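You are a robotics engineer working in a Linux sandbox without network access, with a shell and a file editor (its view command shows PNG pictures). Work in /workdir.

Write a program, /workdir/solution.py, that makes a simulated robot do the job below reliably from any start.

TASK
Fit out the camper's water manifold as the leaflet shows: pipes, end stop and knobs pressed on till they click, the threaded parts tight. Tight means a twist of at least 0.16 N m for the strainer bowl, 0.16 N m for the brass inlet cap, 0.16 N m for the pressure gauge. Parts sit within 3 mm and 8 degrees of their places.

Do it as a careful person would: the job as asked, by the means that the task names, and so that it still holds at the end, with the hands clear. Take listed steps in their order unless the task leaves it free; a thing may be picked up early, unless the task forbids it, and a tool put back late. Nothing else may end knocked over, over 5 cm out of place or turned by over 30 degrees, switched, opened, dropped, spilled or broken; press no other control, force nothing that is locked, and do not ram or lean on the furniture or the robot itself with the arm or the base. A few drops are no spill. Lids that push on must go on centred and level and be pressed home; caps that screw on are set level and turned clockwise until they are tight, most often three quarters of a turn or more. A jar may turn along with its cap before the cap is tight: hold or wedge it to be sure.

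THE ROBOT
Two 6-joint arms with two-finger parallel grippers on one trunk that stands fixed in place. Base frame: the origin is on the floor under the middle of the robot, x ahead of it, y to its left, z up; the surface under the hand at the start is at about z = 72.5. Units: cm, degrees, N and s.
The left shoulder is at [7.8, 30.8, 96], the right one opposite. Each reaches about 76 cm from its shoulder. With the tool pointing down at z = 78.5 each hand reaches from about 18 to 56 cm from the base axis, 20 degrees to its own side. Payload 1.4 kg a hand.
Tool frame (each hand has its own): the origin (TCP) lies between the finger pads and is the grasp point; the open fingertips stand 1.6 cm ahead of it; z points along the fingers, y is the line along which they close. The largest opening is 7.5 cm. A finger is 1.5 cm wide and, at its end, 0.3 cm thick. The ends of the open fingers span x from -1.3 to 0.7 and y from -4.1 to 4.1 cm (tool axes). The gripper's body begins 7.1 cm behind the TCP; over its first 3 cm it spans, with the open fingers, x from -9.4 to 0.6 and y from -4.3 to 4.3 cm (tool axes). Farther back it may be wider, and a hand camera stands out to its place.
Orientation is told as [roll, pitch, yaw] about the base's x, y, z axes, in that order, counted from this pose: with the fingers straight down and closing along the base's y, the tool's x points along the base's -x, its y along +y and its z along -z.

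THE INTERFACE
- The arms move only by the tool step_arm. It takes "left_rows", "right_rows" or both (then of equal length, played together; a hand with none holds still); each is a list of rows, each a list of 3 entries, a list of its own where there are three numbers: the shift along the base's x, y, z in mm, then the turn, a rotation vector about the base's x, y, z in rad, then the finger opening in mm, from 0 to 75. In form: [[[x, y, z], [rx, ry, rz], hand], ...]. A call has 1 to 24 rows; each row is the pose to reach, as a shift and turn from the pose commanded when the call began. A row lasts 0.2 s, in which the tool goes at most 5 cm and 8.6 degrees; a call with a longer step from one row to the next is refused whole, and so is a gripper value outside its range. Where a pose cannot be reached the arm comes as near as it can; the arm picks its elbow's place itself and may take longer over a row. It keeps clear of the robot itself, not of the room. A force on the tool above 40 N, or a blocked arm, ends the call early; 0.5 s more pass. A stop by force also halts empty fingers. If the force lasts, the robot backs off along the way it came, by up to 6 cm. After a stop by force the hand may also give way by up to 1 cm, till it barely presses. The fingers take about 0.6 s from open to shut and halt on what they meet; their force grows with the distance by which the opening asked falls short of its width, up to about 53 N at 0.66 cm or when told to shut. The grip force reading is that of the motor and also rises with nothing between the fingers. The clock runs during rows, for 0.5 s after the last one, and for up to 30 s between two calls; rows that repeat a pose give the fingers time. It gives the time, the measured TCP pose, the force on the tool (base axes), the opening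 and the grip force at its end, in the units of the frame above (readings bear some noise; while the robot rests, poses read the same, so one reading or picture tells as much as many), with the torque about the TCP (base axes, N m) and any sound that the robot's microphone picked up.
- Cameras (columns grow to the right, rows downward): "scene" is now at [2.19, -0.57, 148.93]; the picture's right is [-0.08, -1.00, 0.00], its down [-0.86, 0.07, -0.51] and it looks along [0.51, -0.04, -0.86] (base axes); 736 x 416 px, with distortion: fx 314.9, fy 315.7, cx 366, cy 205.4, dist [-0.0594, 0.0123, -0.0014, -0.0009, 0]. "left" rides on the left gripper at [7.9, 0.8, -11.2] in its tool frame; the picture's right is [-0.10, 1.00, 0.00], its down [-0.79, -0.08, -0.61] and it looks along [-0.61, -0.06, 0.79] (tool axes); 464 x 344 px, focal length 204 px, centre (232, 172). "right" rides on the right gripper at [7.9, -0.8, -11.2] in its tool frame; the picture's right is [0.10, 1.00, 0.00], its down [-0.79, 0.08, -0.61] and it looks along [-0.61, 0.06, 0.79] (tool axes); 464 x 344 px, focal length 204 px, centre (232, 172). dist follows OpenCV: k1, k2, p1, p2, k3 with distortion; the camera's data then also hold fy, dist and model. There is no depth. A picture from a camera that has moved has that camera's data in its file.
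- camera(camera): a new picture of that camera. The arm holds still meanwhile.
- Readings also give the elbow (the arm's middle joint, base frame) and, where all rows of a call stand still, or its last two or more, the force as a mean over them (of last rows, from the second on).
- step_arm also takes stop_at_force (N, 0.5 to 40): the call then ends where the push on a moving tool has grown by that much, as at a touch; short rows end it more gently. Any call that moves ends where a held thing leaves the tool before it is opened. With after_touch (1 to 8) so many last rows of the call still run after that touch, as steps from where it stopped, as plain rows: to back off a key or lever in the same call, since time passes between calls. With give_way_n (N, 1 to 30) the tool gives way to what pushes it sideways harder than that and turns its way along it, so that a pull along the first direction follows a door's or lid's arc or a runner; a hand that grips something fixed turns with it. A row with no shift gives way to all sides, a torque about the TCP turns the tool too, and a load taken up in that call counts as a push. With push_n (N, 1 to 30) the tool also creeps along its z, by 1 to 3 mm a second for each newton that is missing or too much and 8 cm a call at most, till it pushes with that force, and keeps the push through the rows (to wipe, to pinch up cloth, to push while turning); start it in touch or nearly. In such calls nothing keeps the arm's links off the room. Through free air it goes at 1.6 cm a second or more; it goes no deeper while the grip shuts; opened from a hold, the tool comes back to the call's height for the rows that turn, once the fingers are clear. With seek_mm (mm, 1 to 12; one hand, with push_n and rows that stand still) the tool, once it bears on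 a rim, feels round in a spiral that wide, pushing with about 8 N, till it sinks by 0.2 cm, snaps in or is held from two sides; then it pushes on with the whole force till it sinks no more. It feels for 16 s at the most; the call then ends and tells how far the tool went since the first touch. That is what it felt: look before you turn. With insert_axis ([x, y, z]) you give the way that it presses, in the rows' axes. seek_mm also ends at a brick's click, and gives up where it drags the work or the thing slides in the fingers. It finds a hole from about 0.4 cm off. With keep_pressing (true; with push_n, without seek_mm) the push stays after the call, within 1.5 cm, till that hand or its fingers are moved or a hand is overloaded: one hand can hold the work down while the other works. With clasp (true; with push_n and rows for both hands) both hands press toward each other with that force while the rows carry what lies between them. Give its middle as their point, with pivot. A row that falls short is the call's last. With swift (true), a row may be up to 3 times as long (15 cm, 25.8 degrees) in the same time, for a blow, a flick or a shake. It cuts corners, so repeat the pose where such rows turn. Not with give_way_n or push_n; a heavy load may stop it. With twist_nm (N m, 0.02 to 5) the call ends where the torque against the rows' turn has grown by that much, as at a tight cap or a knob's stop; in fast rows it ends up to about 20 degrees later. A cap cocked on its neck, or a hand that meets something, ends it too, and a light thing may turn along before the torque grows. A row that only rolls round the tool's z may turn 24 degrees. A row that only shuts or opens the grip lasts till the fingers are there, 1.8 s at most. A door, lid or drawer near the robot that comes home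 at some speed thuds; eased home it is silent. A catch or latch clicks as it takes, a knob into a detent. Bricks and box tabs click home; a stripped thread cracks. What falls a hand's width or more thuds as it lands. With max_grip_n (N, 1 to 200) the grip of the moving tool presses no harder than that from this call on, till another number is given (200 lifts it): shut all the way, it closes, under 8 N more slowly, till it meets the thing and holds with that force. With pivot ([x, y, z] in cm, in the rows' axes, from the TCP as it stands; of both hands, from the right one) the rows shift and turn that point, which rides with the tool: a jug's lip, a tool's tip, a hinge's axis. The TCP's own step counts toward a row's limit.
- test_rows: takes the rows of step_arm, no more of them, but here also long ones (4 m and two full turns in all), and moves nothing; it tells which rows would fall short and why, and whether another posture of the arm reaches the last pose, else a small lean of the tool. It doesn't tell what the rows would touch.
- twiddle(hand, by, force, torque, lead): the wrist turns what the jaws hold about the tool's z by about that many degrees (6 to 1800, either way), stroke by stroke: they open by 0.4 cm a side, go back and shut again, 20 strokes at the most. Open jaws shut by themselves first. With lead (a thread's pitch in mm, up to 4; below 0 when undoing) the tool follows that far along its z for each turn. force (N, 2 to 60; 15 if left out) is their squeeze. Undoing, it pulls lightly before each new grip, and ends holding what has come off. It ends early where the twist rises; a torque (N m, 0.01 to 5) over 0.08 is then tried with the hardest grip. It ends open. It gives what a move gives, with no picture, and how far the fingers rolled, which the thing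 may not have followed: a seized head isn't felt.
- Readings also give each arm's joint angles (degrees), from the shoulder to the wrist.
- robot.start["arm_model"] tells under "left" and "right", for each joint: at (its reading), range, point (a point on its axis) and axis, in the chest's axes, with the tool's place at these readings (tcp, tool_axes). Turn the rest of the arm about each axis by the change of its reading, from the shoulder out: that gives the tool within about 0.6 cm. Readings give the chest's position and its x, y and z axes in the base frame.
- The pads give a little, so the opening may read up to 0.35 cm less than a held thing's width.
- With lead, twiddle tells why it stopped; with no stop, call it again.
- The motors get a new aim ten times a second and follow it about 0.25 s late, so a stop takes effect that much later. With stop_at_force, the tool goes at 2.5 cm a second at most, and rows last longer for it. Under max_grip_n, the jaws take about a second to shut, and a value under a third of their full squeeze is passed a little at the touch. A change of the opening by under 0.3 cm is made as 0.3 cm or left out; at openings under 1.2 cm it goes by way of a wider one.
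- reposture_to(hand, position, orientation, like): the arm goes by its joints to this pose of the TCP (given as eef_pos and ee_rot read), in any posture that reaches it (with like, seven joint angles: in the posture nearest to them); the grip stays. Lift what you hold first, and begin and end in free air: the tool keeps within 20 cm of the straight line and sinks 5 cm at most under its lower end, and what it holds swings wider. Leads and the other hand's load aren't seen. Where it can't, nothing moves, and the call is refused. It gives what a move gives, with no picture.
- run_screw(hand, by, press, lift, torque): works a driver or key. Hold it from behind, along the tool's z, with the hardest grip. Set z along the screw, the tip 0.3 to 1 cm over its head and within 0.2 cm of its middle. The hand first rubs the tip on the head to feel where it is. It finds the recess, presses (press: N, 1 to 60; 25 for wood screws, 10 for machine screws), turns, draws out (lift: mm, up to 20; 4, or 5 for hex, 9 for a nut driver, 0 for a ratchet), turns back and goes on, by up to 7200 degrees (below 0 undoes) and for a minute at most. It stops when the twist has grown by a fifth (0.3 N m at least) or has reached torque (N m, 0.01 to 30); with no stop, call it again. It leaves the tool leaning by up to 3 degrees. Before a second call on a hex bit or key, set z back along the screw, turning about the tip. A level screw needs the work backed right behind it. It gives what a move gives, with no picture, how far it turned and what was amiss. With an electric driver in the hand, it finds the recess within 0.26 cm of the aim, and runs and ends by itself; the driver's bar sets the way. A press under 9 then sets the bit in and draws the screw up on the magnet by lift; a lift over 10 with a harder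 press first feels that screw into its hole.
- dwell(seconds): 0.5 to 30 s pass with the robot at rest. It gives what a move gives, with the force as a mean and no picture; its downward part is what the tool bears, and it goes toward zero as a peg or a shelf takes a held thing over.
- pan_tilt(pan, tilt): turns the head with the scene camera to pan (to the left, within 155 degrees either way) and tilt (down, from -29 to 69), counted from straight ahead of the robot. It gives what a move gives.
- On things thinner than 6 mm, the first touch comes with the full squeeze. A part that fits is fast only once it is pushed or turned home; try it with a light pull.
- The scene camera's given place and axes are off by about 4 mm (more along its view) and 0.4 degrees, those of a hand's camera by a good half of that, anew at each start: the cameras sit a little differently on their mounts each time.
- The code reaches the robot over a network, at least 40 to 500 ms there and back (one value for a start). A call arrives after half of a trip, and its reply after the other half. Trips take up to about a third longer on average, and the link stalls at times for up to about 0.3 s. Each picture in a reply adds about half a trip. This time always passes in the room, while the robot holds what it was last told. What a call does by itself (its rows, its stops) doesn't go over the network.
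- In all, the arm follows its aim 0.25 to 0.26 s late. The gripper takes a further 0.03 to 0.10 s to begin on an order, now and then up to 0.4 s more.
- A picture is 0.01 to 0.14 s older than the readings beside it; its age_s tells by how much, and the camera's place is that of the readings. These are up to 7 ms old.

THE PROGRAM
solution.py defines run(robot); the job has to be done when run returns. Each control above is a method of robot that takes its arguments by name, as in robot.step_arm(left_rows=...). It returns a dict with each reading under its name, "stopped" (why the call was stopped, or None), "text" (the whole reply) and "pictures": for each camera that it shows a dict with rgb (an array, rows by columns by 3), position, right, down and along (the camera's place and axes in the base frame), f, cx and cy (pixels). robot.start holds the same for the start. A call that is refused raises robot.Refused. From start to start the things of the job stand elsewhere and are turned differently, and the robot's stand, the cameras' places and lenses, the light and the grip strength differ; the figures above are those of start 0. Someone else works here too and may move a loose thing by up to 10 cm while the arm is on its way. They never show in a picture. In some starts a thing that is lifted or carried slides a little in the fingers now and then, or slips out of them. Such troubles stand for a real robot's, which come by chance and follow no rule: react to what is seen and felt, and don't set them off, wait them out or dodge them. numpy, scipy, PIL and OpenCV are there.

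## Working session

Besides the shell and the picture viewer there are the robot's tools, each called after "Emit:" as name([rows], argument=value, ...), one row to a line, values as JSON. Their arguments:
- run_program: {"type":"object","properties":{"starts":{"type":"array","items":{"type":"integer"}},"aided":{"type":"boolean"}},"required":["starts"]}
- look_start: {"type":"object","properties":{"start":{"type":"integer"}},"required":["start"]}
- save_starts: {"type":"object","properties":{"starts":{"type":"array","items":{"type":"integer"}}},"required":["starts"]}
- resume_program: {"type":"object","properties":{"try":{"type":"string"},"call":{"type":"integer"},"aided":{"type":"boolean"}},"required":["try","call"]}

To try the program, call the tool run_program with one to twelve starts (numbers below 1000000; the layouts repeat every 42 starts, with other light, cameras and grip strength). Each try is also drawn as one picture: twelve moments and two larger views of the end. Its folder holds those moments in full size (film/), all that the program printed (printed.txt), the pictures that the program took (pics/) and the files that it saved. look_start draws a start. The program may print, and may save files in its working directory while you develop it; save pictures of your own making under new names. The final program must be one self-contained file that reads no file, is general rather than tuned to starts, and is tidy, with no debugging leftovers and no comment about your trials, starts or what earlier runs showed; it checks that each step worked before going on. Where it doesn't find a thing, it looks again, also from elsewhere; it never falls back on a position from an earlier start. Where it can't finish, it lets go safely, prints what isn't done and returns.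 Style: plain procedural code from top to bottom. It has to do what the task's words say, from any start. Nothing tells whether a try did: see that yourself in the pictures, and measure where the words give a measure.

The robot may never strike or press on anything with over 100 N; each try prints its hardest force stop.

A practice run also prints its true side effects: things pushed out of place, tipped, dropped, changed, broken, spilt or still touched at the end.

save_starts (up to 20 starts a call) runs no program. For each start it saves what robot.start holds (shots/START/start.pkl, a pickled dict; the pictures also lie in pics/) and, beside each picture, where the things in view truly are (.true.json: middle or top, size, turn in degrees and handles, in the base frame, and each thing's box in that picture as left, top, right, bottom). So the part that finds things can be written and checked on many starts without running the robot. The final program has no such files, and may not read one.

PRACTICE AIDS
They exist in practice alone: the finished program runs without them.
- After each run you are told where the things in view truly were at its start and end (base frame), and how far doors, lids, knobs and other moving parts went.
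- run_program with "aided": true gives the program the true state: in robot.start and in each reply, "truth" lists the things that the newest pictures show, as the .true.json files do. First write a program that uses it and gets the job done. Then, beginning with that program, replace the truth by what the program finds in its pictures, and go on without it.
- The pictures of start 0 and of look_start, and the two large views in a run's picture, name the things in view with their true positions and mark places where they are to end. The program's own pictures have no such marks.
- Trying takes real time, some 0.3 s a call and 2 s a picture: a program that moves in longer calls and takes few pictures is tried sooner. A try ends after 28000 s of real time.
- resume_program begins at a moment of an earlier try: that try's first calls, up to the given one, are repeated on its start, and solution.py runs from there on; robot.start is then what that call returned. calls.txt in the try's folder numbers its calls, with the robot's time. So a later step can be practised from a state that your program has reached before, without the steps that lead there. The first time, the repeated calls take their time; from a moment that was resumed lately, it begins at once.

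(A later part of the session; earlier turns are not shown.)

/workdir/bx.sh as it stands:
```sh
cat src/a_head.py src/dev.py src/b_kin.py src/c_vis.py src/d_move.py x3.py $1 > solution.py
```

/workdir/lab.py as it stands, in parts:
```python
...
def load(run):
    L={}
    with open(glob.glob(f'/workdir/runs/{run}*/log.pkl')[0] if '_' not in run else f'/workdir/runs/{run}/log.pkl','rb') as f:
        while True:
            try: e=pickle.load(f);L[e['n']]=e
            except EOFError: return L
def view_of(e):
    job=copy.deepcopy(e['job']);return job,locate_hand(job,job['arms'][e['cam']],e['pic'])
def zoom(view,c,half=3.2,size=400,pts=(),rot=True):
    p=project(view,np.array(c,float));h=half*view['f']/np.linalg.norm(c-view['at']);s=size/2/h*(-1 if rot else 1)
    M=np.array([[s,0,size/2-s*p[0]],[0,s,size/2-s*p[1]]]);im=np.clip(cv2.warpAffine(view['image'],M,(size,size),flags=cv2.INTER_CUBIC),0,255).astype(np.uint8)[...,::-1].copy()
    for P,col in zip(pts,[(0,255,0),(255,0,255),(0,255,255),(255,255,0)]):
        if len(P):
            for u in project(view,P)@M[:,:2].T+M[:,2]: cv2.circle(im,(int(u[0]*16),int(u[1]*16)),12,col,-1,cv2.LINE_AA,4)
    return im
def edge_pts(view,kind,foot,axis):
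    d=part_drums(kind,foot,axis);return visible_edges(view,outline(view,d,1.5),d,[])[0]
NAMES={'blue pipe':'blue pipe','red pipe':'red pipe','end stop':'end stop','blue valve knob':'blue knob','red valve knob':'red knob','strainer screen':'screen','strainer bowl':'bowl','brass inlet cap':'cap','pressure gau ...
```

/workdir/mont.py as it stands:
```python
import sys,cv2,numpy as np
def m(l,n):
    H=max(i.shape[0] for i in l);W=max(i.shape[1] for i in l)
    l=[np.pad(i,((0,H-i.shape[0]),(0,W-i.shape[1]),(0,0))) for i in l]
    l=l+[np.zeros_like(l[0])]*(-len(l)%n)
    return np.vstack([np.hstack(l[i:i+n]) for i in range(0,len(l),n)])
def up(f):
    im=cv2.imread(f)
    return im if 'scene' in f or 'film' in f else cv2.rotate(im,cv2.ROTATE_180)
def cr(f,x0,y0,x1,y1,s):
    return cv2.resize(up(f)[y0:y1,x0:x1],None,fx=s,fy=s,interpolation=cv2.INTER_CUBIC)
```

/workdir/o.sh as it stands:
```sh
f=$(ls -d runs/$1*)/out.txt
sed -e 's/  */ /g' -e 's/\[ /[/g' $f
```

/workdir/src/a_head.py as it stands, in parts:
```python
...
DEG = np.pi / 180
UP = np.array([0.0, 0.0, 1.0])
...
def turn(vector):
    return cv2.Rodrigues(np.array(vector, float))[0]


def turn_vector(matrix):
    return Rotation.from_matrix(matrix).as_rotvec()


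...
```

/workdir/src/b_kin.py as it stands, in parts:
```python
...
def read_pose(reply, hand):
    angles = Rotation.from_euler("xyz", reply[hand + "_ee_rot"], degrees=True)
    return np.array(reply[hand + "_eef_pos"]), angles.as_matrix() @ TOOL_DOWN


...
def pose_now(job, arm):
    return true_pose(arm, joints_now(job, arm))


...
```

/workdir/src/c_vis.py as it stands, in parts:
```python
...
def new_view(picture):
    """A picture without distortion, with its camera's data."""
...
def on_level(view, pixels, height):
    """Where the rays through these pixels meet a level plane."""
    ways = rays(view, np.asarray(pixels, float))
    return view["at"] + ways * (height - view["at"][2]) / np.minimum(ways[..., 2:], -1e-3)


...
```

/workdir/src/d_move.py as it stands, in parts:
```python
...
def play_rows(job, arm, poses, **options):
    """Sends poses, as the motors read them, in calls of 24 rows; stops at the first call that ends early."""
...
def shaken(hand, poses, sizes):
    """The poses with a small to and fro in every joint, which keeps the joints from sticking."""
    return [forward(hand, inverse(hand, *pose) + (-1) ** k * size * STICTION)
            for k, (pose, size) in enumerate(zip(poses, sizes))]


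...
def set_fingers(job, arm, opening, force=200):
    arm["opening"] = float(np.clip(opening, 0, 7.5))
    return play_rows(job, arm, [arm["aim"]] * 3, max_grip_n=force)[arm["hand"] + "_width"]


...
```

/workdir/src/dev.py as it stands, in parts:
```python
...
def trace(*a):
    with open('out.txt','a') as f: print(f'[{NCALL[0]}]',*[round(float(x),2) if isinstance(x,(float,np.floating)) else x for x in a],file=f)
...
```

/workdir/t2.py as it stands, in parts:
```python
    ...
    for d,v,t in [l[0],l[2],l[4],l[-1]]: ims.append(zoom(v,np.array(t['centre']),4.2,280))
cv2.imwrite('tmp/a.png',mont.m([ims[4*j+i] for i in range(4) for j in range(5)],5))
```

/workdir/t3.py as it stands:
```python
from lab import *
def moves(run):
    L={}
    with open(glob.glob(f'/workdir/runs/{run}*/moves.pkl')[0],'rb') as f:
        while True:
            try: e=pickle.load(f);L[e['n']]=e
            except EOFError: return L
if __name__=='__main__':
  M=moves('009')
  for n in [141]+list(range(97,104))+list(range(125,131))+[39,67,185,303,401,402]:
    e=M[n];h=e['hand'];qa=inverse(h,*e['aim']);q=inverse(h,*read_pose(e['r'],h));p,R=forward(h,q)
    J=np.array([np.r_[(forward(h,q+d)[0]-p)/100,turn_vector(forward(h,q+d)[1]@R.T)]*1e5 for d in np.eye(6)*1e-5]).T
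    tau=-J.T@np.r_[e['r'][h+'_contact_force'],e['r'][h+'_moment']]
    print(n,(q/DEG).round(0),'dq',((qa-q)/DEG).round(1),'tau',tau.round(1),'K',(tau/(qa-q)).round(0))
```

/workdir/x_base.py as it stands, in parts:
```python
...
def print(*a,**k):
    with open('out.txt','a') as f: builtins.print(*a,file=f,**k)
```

```bash
cd /workdir && cat > t4.py <<'E'
from lab import *
ims=[]
for run,ns in (('012',[529,538,544,176,182,218,380]),('009',[385,394,398,92,181])):
  L=load(run)
  for n in ns:
    n=min(L,key=lambda k:abs(k-n));e=L[n];job,v=view_of(e);arm=job['arms'][e['cam']];p,R=pose_now(job,arm)
    t=min([t for t in e['truth'] if t['name'] in NAMES],key=lambda t:np.linalg.norm(t['centre']-p));c=np.array(t['centre']);k=NAMES[t['name']]
    ims.append(zoom(v,c,3.4,360,[edge_pts(v,k,c-UP*t['size'][2]/2,UP)]))
cv2.imwrite('tmp/a.png',mont.m(ims,4))
E
python t4.py
```

```text
(no output)
```

View /workdir/tmp/a.png

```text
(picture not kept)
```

```bash
cd /workdir && sed -n '480,490p' runs/012_start0/calls.txt && cat > x4.py <<'E'
def run(robot):
    h='left';job=dict(robot=robot,reply=robot.start);arm=dict(hand=h,aim=AIM,opening=0)
    a,A=AIM;c=a+A@[0.1,0,1.1];ax=A@[-np.sin(10*DEG),0,-np.cos(10*DEG)]
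    def arc(x,y,n): return [(c+turn(ax*t*DEG)@(a-c),turn(ax*t*DEG)@A) for t in np.linspace(x,y,n)]
    for grip,step,tw in((30,3,.2),(30,3,.2),(30,1.5,.3),(200,5,.2),(200,3,.2),(200,1.5,.2),(200,1,.3),(200,1,.5),(200,1,.8),(200,2,None)):
        set_fingers(job,arm,0,grip)
        r=play_rows(job,arm,arc(0,-min(60,23*step),min(24,int(60/step))),**({'twist_nm':tw} if tw else {}))
        t=[t for t in TRUTH[0] if 'cap' in t['name']][0];y=turn_vector(read_pose(r,h)[1]@A.T)@ax/DEG
        trace('turn',grip,step,tw,t['yaw'],t['centre'],'hand',y,read_pose(r,h)[0]-a,'M',r[h+'_moment'],r[h+'_grasp_force'])
        set_fingers(job,arm,5)
        P=arc(y,0,12);P+=P[-1:]*10
        play_rows(job,arm,shaken(h,P,np.r_[[1.5]*12,np.linspace(2,.8,9),0]))
E
python - <<'E'
from t3 import *
M=moves('012');print(M[486]['opt'],M[486]['r']['left_width'])
open('x4.py','a').write(f"AIM=(np.array({M[486]['aim'][0].tolist()})-[0,0,.2],np.array({M[486]['aim'][1].tolist()}))\n")
E
sh bx.sh x4.py
```

```text
480 1282.2 s step_arm
481 1284.5 s step_arm
482 1288.5 s step_arm
483 1290.0 s step_arm
484 1295.5 s step_arm
485 1296.8 s step_arm
486 1299.2 s step_arm
487 1303.1 s step_arm
488 1304.6 s step_arm
489 1310.1 s step_arm
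490 1311.4 s step_arm
{'max_grip_n': 16} 3.22
```

Emit:
resume_program(try="012_start0", call=486, aided=true)

```text
start 0: the program ran to its end; ended at 1415 s after 40 calls; force stops 0; side effects: none; picture: runs/013_start0/film.png
truly, at the start (base frame, cm): strainer screen middle [57.3, 30.2, 74.3], turned -94.0 degrees; blue pipe middle [41.6, -29.5, 76.3], turned -91.0 degrees; blue valve knob middle [42.0, 17.3, 73.6], turned 163.0 degrees; blue pipe middle [47.0, -29.5, 76.3], turned -91.0 degrees; blue valve knob middle [43.2, 26.9, 73.6], turned -168.0 degrees; red pipe middle [41.5, -36.1, 76.3], turned -91.0 degrees; red valve knob middle [35.1, 10.2, 73.6], turned 39.0 degrees; red pipe middle [46.9, -36.1, 76.3], turned -91.0 degrees; red valve knob middle [48.9, 23.5, 73.6], turned -159.0 degrees; strainer bowl middle [56.9, 16.8, 74.7], turned -18.0 degrees; brass inlet cap middle [33.6, -6.8, 73.2], turned -131.0 degrees; pressure gauge middle [34.3, -27.0, 74.2], turned 2.0 degrees; parts board middle [47.0, -32.8, 73.5], turned -91.0 degrees; manifold panel middle [49.3, -7.0, 75.4], turned -90.0 degrees
truly, at the end (base frame, cm): strainer screen middle [52.9, 4.9, 78.5], turned -125.0 degrees; blue pipe middle [41.6, -29.4, 76.3], turned -91.0 degrees; blue valve knob middle [45.5, -6.1, 78.4], turned 141.0 degrees; blue pipe middle [47.0, -29.5, 76.3], turned -91.0 degrees; blue valve knob middle [43.2, 26.9, 73.6], turned -168.0 degrees; red pipe middle [53.3, -15.6, 79.4], turned -64.0 degrees; red valve knob middle [35.1, 10.2, 73.6], turned 39.0 degrees; red pipe middle [46.9, -36.1, 76.3], turned -91.0 degrees; red valve knob middle [48.9, 23.5, 73.6], turned -159.0 degrees; end stop middle [62.0, -34.5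, 73.5], turned 26.0 degrees; strainer bowl middle [53.0, 4.8, 78.9], turned -2.0 degrees; brass inlet cap middle [45.2, 4.9, 77.5], turned -81.0 degrees; pressure gauge middle [34.3, -27.0, 74.2], turned 2.0 degrees; manifold panel middle [49.4, -7.0, 75.4], turned -90.0 degrees; pump head middle [37.5, -70.0, 75.0], turned -90.0 degrees; parts board middle [46.9, -32.8, 73.5], turned -91.0 degrees
```

```bash
cd /workdir && ls runs | tail -2; sh o.sh 013 | cut -c1-260
```

```text
012_start0
013_start0
[2] >> {'twist_nm': 0.2} ['stopped in row 14 (left hand): the torque grew by the amount asked C=M'] [45.32, 4.75, 79.3] F [-0.5, 1.2, 0.8] M [-0.05, 0.07, -0.21] w 3.2 31.2
[2] turn 30 3 0.2 -68.0 [45.2, 4.8, 77.5] hand -35.88 [0.3 -0.08 0.63] M [-0.05, 0.07, -0.21] 31.2
[6] >> {'twist_nm': 0.2} ['stopped in row 4 (left hand): the torque grew by the amount asked C=M'] [44.93, 4.79, 78.7] F [0.4, 0.5, -0.3] M [-0.12, -0.01, -0.22] w 3.22 26.0
[6] turn 30 3 0.2 -70.0 [45.2, 4.8, 77.5] hand -1.89 [-0.09 -0.04 0.03] M [-0.12, -0.01, -0.22] 26.0
[10] turn 30 1.5 0.3 -80.0 [45.2, 4.8, 77.5] hand -31.39 [0.22 -0.07 0.01] M [0.04, 0.08, 0.22] 30.1
[14] >> {'twist_nm': 0.2} ['stopped in row 3 (left hand): the torque grew by the amount asked C=M'] [44.77, 4.8, 78.45] F [1.1, -1.0, 0.5] M [-0.06, 0.05, -0.15] w 3.17 52.4
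[14] turn 200 5 0.2 -80.0 [45.2, 4.8, 77.5] hand -0.33 [-0.25 -0.03 -0.22] M [-0.06, 0.05, -0.15] 52.4
[18] >> {'twist_nm': 0.2} ['stopped in row 4 (left hand): the torque grew by the amount asked C=M'] [44.78, 4.9, 78.54] F [0.0, 0.0, -0.1] M [-0.01, 0.02, -0.14] w 3.17 52.8
[18] turn 200 3 0.2 -80.0 [45.2, 4.9, 77.5] hand -0.15 [-0.24 0.07 -0.13] M [-0.01, 0.02, -0.14] 52.8
[22] >> {'twist_nm': 0.2} ['stopped in row 4 (left hand): the torque grew by the amount asked C=M'] [44.83, 4.88, 78.4] F [0.5, -0.1, 0.3] M [-0.03, 0.01, -0.06] w 3.17 53.1
[22] turn 200 1.5 0.2 -80.0 [45.2, 4.9, 77.5] hand 0.4 [-0.19 0.05 -0.27] M [-0.03, 0.01, -0.06] 53.1
[26] >> {'twist_nm': 0.3} ['stopped in row 5 (left hand): the torque grew by the amount asked C=M'] [44.79, 4.84, 78.57] F [0.5, -0.4, -0.2] M [0.0, 0.02, -0.03] w 3.17 52.8
[26] turn 200 1 0.3 -80.0 [45.2, 4.9, 77.5] hand -0.4 [-0.23 0.01 -0.1 ] M [0.0, 0.02, -0.03] 52.8
[30] >> {'twist_nm': 0.5} ['stopped in row 6 (left hand): the torque grew by the amount asked C=M'] [44.9, 4.86, 78.58] F [-0.5, -0.3, 1.1] M [0.07, -0.02, 0.03] w 3.17 52.5
[30] turn 200 1 0.5 -80.0 [45.2, 4.9, 77.5] hand -0.3 [-0.12 0.03 -0.09] M [0.07, -0.02, 0.03] 52.5
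[34] turn 200 1 0.8 -81.0 [45.2, 4.9, 77.5] hand -19.12 [0.07 0.02 -0.04] M [-0.26, 0.02, 0.55] 52.9
[38] turn 200 2 None -81.0 [45.2, 4.9, 77.5] hand -41.65 [0.43 -0.15 -0.02] M [-0.23, 0.13, 0.65] 52.8
```

```bash
cd /workdir && cat > t5.py <<'E'
from lab import *
D={}
for s in range(40):
    T={}
    for f in glob.glob(f'shots/{s}/pics/*.true.json'):
        for t in json.load(open(f))['things']: T[(t['name'],tuple(t['centre']))]=t
    pn=[t for t in T.values() if t['name']=='manifold panel']
    if not pn: continue
    for t in T.values(): D.setdefault(t['name'],[]).append(list(np.array(t['centre'])-pn[0]['centre'])[:2]+[t['yaw']]+t['size'])
for k,v in D.items(): v=np.array(v);print(k,len(v),v[:,:3].min(0),v[:,:3].max(0),v[0,3:])
import scipy;print(scipy.__version__)
L=load('008');e=[e for e in L.values() if e['cam']=='scene'][0];v=new_view(e['pic'])
for z in(84,86,89): print(on_level(v,[[135,250],[370,258],[600,262]],z))
E
python t5.py
```

```text
strainer screen 35 [ -22.2   -7.4 -178. ] [ 15.4  40.2 179. ] [2.6 2.6 3.6]
blue pipe 71 [ -15.7  -30.4 -125. ] [  9.2 -21.6 -52. ] [1.6 1.6 6.5]
blue valve knob 69 [ -21.5    3.8 -168. ] [ 11.1  39.8 178. ] [3.  3.  2.2]
red pipe 72 [ -15.1  -36.5 -125. ] [  9.8 -27.9 -52. ] [1.6 1.6 6.5]
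red valve knob 69 [ -21.4    6.2 -179. ] [ 13.9  39.8 179. ] [3.  3.  2.2]
strainer bowl 35 [ -19.2   -3.9 -162. ] [ 18.2  38.3 177. ] [4.9 4.9 4.4]
brass inlet cap 35 [ -21.6  -40.5 -175. ] [ 23.1   9.6 169. ] [3.3 3.3 1.5]
pressure gauge 36 [ -22.4  -40.1 -180. ] [ 15.   -2.5 176. ] [4.2 4.2 3.5]
parts board 23 [  -9.9  -31.9 -123. ] [  6.5 -24.9 -52. ] [11. 17.  2.]
manifold panel 36 [  0.   0. -90.] [  0.   0. -90.] [33.  15.3  5.8]
end stop 33 [  -7.8  -41.3 -162. ] [ 20.8   7.8 175. ] [2.3 2.3 3.8]
pump head 21 [-11.9 -63.  -90. ] [-11.8 -63.  -90. ] [10.3  7.8  5. ]
furred valve plate 16 [  0.1 -64.  -90. ] [  0.2 -64.  -90. ] [5.8 5.8 1.2]
pump motor 2 [ -0.9 -80.  -90. ] [ -0.9 -80.  -90. ] [15.  11.  12.6]
torn diaphragm 1 [  9.6 -64.  -90. ] [  9.6 -64.  -90. ] [5.8 5.8 1. ]
1.16.1
[[ 17.16  44.3   84.  ]
 [ 17.23  -0.05  84.  ]
 [ 18.02 -42.85  84.  ]]
[[ 16.66  42.93  86.  ]
 [ 16.73  -0.04  86.  ]
 [ 17.5  -41.51  86.  ]]
[[ 15.92  40.86  89.  ]
 [ 15.98  -0.03  89.  ]
 [ 16.71 -39.49  89.  ]]
```

```bash
cd /workdir && ls && cat bx.sh o.sh && cat src/a_head.py src/b_kin.py
```

```text
G.json
G3.pkl
V.pkl
V2.pkl
ba0.py
ba1.py
ba2.py
ba3.py
bx.sh
cal1.py
crop.py
feas.py
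fing.py
fing2.py
geo.py
kin.py
lab.py
mont.py
o.sh
pics
runs
shots
solution.py
src
start0
t1.py
t2.py
t3.py
t4.py
t5.py
tab.py
tmp
trk.py
x1.py
x2.py
x3.py
x3a.py
x3b.py
x3c.py
x4.py
x_base.py
cat src/a_head.py src/dev.py src/b_kin.py src/c_vis.py src/d_move.py x3.py $1 > solution.py
f=$(ls -d runs/$1*)/out.txt
sed -e 's/  */ /g' -e 's/\[ /[/g' $f
"""Fits out the camper water manifold in the order of its leaflet.

The head camera finds the panel and the loose parts. The panel's outline in the hand pictures tells where
the hands truly are, and each part's outline tells where it lies or how it sits between the fingers.
Lengths are in cm, angles in radians.
"""
import cv2
import numpy as np
from scipy.spatial import ConvexHull
from scipy.spatial.transform import Rotation

DEG = np.pi / 180
UP = np.array([0.0, 0.0, 1.0])
TABLE = 72.5
SIDE = {"left": 1, "right": -1}

BLUE, RED, WHITE, BRASS = (45, 90, 190), (190, 40, 35), (175, 172, 162), (160, 110, 20)
GREY, DARK, WOOD, GLASS = (100, 102, 102), (45, 45, 45), (145, 112, 72), (112, 126, 128)

# A part is a stack of drums (from, to, radius, bore, colour), counted from the end that goes on first.
SHAPES = {
    "blue pipe": [(0, 6.5, 0.76, 0.55, (35, 65, 140))],
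    "red pipe": [(0, 6.5, 0.76, 0.55, (150, 30, 25))],
    "end stop": [(0, 2.5, 0.76, 0, GREY), (2.5, 3.78, 1.12, 0, GREY)],
    "blue knob": [(0, 1.13, 1.03, 0, (20, 40, 90)), (1.13, 2.15, 1.42, 0, BLUE)],
    "red knob": [(0, 1.13, 1.03, 0, (90, 15, 12)), (1.13, 2.15, 1.42, 0, RED)],
    "screen": [(0, 3.53, 1.28, 0.92, (85, 85, 85))],
    "bowl": [(0, 1.09, 2.43, 0, (25, 25, 25)), (1.09, 4.3, 2.3, 0, GLASS)],
    "cap": [(0, 1.42, 1.62, 0, (135, 85, 10)), (1.42, 1.47, 1.62, 0, (200, 150, 45))],
    "gauge": [(0, 1.48, 0.6, 0, BRASS), (1.48, 3.48, 1.95, 0, (115, 105, 90)), (3.48, 3.54, 1.95, 0, (230, 230, 230))],
}

# The leaflet's steps: each part with its seat (x, y and height of the rim, from the panel's middle).
STEPS = [
    [("blue pipe", 4.0, 5.5, 5.4), ("blue pipe", 4.0, 0.8, 5.4), ("red pipe", 4.0, -3.9, 5.4),
     ("red pipe", 4.0, -8.6, 5.4), ("end stop", 4.0, -13.5, 5.4)],
    [("red knob", -3.8, -8.6, 5.7), ("red knob", -3.8, -3.9, 5.7),
     ("blue knob", -3.8, 0.8, 5.7), ("blue knob", -3.8, 5.5, 5.7)],
    [("screen", 3.6, 11.8, 5.6)],
    [("bowl", 3.6, 11.8, 5.05)],
    [("gauge", -3.8, -14.0, 5.8), ("cap", -4.2, 11.8, 5.3)],
]
PLATE = np.array([7.65, 16.5, 1.3])

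# The hand in its tool axes; the finger is the one on the +y side, shut.
TOOL_DOWN = np.diag([-1.0, 1.0, -1.0])
FINGER = np.array([[0.7, 0, 1.6], [0.7, 0.25, 1.6], [-0.2, 0, 1.6], [0.7, 0.6, -0.7], [0.7, 0, -0.7],
                   [-2.45, 0, -0.7], [0.7, 2.75, -6], [0.7, 0, -6], [-4.5, 0, -2.8], [-7.5, 0, -6]])
PAD = np.array([0.0, 0.0, 1.1])
JOINT_LOW = DEG * np.array([-140, -80, -66, -170, -82, -112])
JOINT_HIGH = DEG * np.array([140, 112, 80, -6, 82, 112])
STICTION = DEG * np.array([0.3, 0.6, -0.65, 0.65, 0.35, 0.3])
STIFFNESS = np.array([80, 80, 80, 10, 10, 10])


class Setback(Exception):
    """A step did not work out."""


# ---------------------------------------------------------------- geometry

def unit(v):
    return v / np.maximum(np.linalg.norm(v, axis=-1, keepdims=True), 1e-9)


def turn(vector):
    return cv2.Rodrigues(np.array(vector, float))[0]


def turn_vector(matrix):
    return Rotation.from_matrix(matrix).as_rotvec()


def angle_between(a, b):
    return np.arccos(np.clip(unit(a) @ unit(b), -1, 1))


def swing(a, b):
    """The shortest turn that takes direction a to direction b."""
    return turn(unit(np.cross(a, b)) * angle_between(a, b))


def drum(start, end, radius, colour, bore=0, edges="tbs"):
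    """A cylinder as one row; edges names those to track: top, bottom, sides, inner rim."""
    return [*start, *end, radius, bore, *colour, *[e in edges for e in "tbsi"]]


def post(x, y, low, high, radius, colour, bore=0, edges="tbs"):
    return drum([x, y, low], [x, y, high], radius, colour, bore, edges)


def part_drums(kind, foot, axis):
    return np.array([drum(foot + low * axis, foot + high * axis, radius, colour, bore,
                          "t" if high - low < 0.1 else "tbsi" if bore else "tbs")
                     for low, high, radius, bore, colour in SHAPES[kind]], float)


def length_of(kind):
    return SHAPES[kind][-1][1]


def radius_of(kind):
    return SHAPES[kind][-1][2]


def panel_drums(origin, axes):
    rows = []
    for y, colour in zip((5.5, 0.8, -3.9, -8.6, -13.5), (BLUE, BLUE, RED, RED, GREY)):
        rows += [post(4, y, 5.02, 5.42, 1.29, colour, 0.8), post(4, y, 1.3, 5.02, 1.31, WHITE, 0.8, "s"),
                 drum([-3.8, y, 2.5], [4, y, 2.5], 0.91, WHITE, 0, "s")]
        if colour != GREY:
            rows += [post(-3.8, y, 4.48, 4.82, 1.24, colour), post(-3.8, y, 2.4, 4.48, 1.28, WHITE, 0, "s"),
                     post(-3.8, y, 4.82, 5.71, 0.38, BRASS), post(-3.8, y, 1.3, 2.4, 0.9, WHITE, 0, "")]
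    rows += [post(-3.8, -14, 4.81, 5.83, 1.18, BRASS, 0.72), post(-3.8, -14, 1.3, 4.81, 1.17, WHITE, 0, ""),
             post(-4.2, 11.8, 4.4, 5.28, 1.22, BRASS), post(-4.2, 11.8, 1.3, 4.4, 1.45, BRASS, 0, ""),
             post(3.6, 11.8, 1.3, 4.2, 2.6, WHITE), post(3.6, 11.8, 4.2, 5.04, 1.96, WHITE, 1.7, "t"),
             post(3.6, 11.8, 4.2, 5.55, 0.9, WHITE, 0, ""),
             drum([-3.8, 7.5, 2.82], [-3.8, -0.8, 2.82], 1.31, WHITE, 0, "s"),
             drum([-3.8, -2.3, 2.82], [-3.8, -15.3, 2.82], 1.31, WHITE, 0, "s"),
             drum([-4.2, 11.8, 2.5], [3.6, 11.8, 2.5], 0.9, WHITE, 0, ""),
             drum([-3.8, 7, 2.5], [3.6, 11.8, 2.5], 0.9, WHITE, 0, "")]
    drums = np.array(rows, float)
    drums[:, :6] = (drums[:, :6].reshape(-1, 3) @ axes.T + origin).reshape(-1, 6)
    return drums


def box_corners(origin, axes, size):
    """The corners of a box that stands on its origin; size is half its length, half its width, its height."""
    return origin + (np.array([[x, y, z] for x in (-1, 1) for y in (-1, 1) for z in (0, 1)]) * size) @ axes.T


def drum_distance(points, drums):
    """The distance of each point from the nearest drum, below zero inside one."""
    axes = drums[:, 3:6] - drums[:, :3]
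    half = np.linalg.norm(axes, axis=1) / 2
    offset = points[:, None] - (drums[:, :3] + axes / 2)
    along = np.abs((offset * unit(axes)).sum(2))
    across = np.sqrt(np.maximum((offset ** 2).sum(2) - along ** 2, 0)) - drums[:, 6]
    along = along - half
    return (np.hypot(np.maximum(across, 0), np.maximum(along, 0)) + np.minimum(np.maximum(across, along), 0)).min(1)


# ---------------------------------------------------------------- the arms' kinematics and their errors

def shoulder(hand):
    return np.array([6.0, 30.0 * SIDE[hand], 96.0])


def bearing(hand, point):
    return np.arctan2(point[1] - shoulder(hand)[1], point[0] - shoulder(hand)[0])


def links(hand, q):
    """The places of shoulder, elbow, wrist, hand and TCP, and the tool's axes."""
    axes, points = np.eye(3), [shoulder(hand)]
    for vector, link in (([0, 0, q[0]], [2, 0, 0]), ([0, q[1], 0], [0, 0, 26.4]),
                         ([0, q[2], 0], [24.5, 0, 6]), ([0, q[3], 0], [0, 0, -7.4])):
        axes = axes @ turn(vector)
        points.append(points[-1] + axes @ link)
    axes = axes @ turn([q[4], 0, 0]) @ turn([0, 0, q[5]]) @ TOOL_DOWN
    return np.array(points[1:] + [points[-1] + axes @ [4.4, 0, 16.63]]), axes


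def forward(hand, q):
    points, axes = links(hand, q)
    return points[-1], axes


def inverse(hand, tcp, axes):
    """The joint angles for a tool pose; beyond the arm's reach they are those of the stretched arm."""
    wrist = tcp - axes @ [4.4, 0, 16.63] - shoulder(hand)
    yaw = np.arctan2(wrist[1], wrist[0])
    m = turn([0, 0, -yaw]) @ axes @ TOOL_DOWN
    pitch = np.arctan2(m[0, 2], m[2, 2])
    out, up = np.hypot(*wrist[:2]) - 2 + 7.4 * np.sin(pitch), wrist[2] + 7.4 * np.cos(pitch)
    upper, fore = 26.4, np.hypot(24.5, 6)
    bend = np.arccos(np.clip((out ** 2 + up ** 2 - upper ** 2 - fore ** 2) / (2 * upper * fore), -1, 1))
    lean = np.arctan2(out, up) - np.arctan2(fore * np.sin(bend), upper + fore * np.cos(bend))
    elbow = bend - np.arctan2(24.5, 6)
    return np.array([yaw, lean, elbow, pitch - lean - elbow, np.arcsin(np.clip(-m[1, 2], -1, 1)),
                     np.arctan2(m[1, 0], m[1, 1])])


def joint_room(q):
    return min((q - JOINT_LOW).min(), (JOINT_HIGH - q).min())


def read_pose(reply, hand):
    angles = Rotation.from_euler("xyz", reply[hand + "_ee_rot"], degrees=True)
    return np.array(reply[hand + "_eef_pos"]), angles.as_matrix() @ TOOL_DOWN


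def new_arm(start, hand):
    """An arm's state. Its errors are: joint offsets (6), sag (3), shift of the base (3), turn of the camera (3)."""
    tcp, axes = read_pose(start, hand)
    picture = start["pictures"][hand]
    lens_axes = axes.T @ np.array([picture["right"], picture["down"], picture["along"]]).T
    spread = np.r_[DEG * np.array([1, 1.5, 2, 3, 3, 4]), [0.15 * DEG] * 3, [0.5] * 3, [0.25 * DEG] * 3]
    return {"hand": hand, "aim": (tcp, axes), "aim known": False, "opening": 7.5, "held": None,
            "lens": axes.T @ (picture["position"] - tcp), "lens axes": turn(turn_vector(lens_axes)),
            "errors": np.r_[np.zeros(6), DEG * np.array([0.33, 0.28, 0.5]), np.zeros(6)],
            "doubt": np.diag(spread ** 2), "play": np.zeros(6)}


def true_pose(arm, q, errors=None):
    """Where the tool truly is when the motors read q."""
    errors = arm["errors"] + np.r_[arm["play"], np.zeros(9)] if errors is None else errors
    out = links(arm["hand"], q)[0] @ [np.cos(q[0]), np.sin(q[0]), 0]
    weights = 0.098 * np.array([0, 1.05, 0.55, 1.1, 0.2])
    torques = np.array([weights[j:] @ (out[j:] - out[j]) + 0.13 for j in range(3)])
    tcp, axes = forward(arm["hand"], q + errors[:6] + np.r_[0, errors[6:9] * torques, 0, 0])
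    return tcp + errors[9:12], axes @ turn(errors[12:15])


def joints_for(arm, tcp, axes):
    """The motor readings at which the tool truly has this pose."""
    aim, aim_axes = tcp, axes
    for _ in range(4):
        q = inverse(arm["hand"], aim, aim_axes)
        (read, read_axes), (real, real_axes) = forward(arm["hand"], q), true_pose(arm, q)
        aim, aim_axes = tcp + read - real, axes @ real_axes.T @ read_axes
    return inverse(arm["hand"], aim, aim_axes)


def joints_now(job, arm):
    return inverse(arm["hand"], *read_pose(job["reply"], arm["hand"]))


def pose_now(job, arm):
    return true_pose(arm, joints_now(job, arm))


def lens_pose(arm, tcp, axes):
    return tcp + axes @ arm["lens"], axes @ arm["lens axes"]



def leaning(hand, q, point, force):
    """The pose to ask for so that the soft joints, held at q, push down at this point of the tool."""
    def height(angles):
        tcp, axes = forward(hand, angles)
        return (tcp + axes @ point)[2]

    levers = np.array([height(q + step) - height(q) for step in 1e-4 * np.eye(6)]) * 100
    return forward(hand, q - force * levers / STIFFNESS)
```

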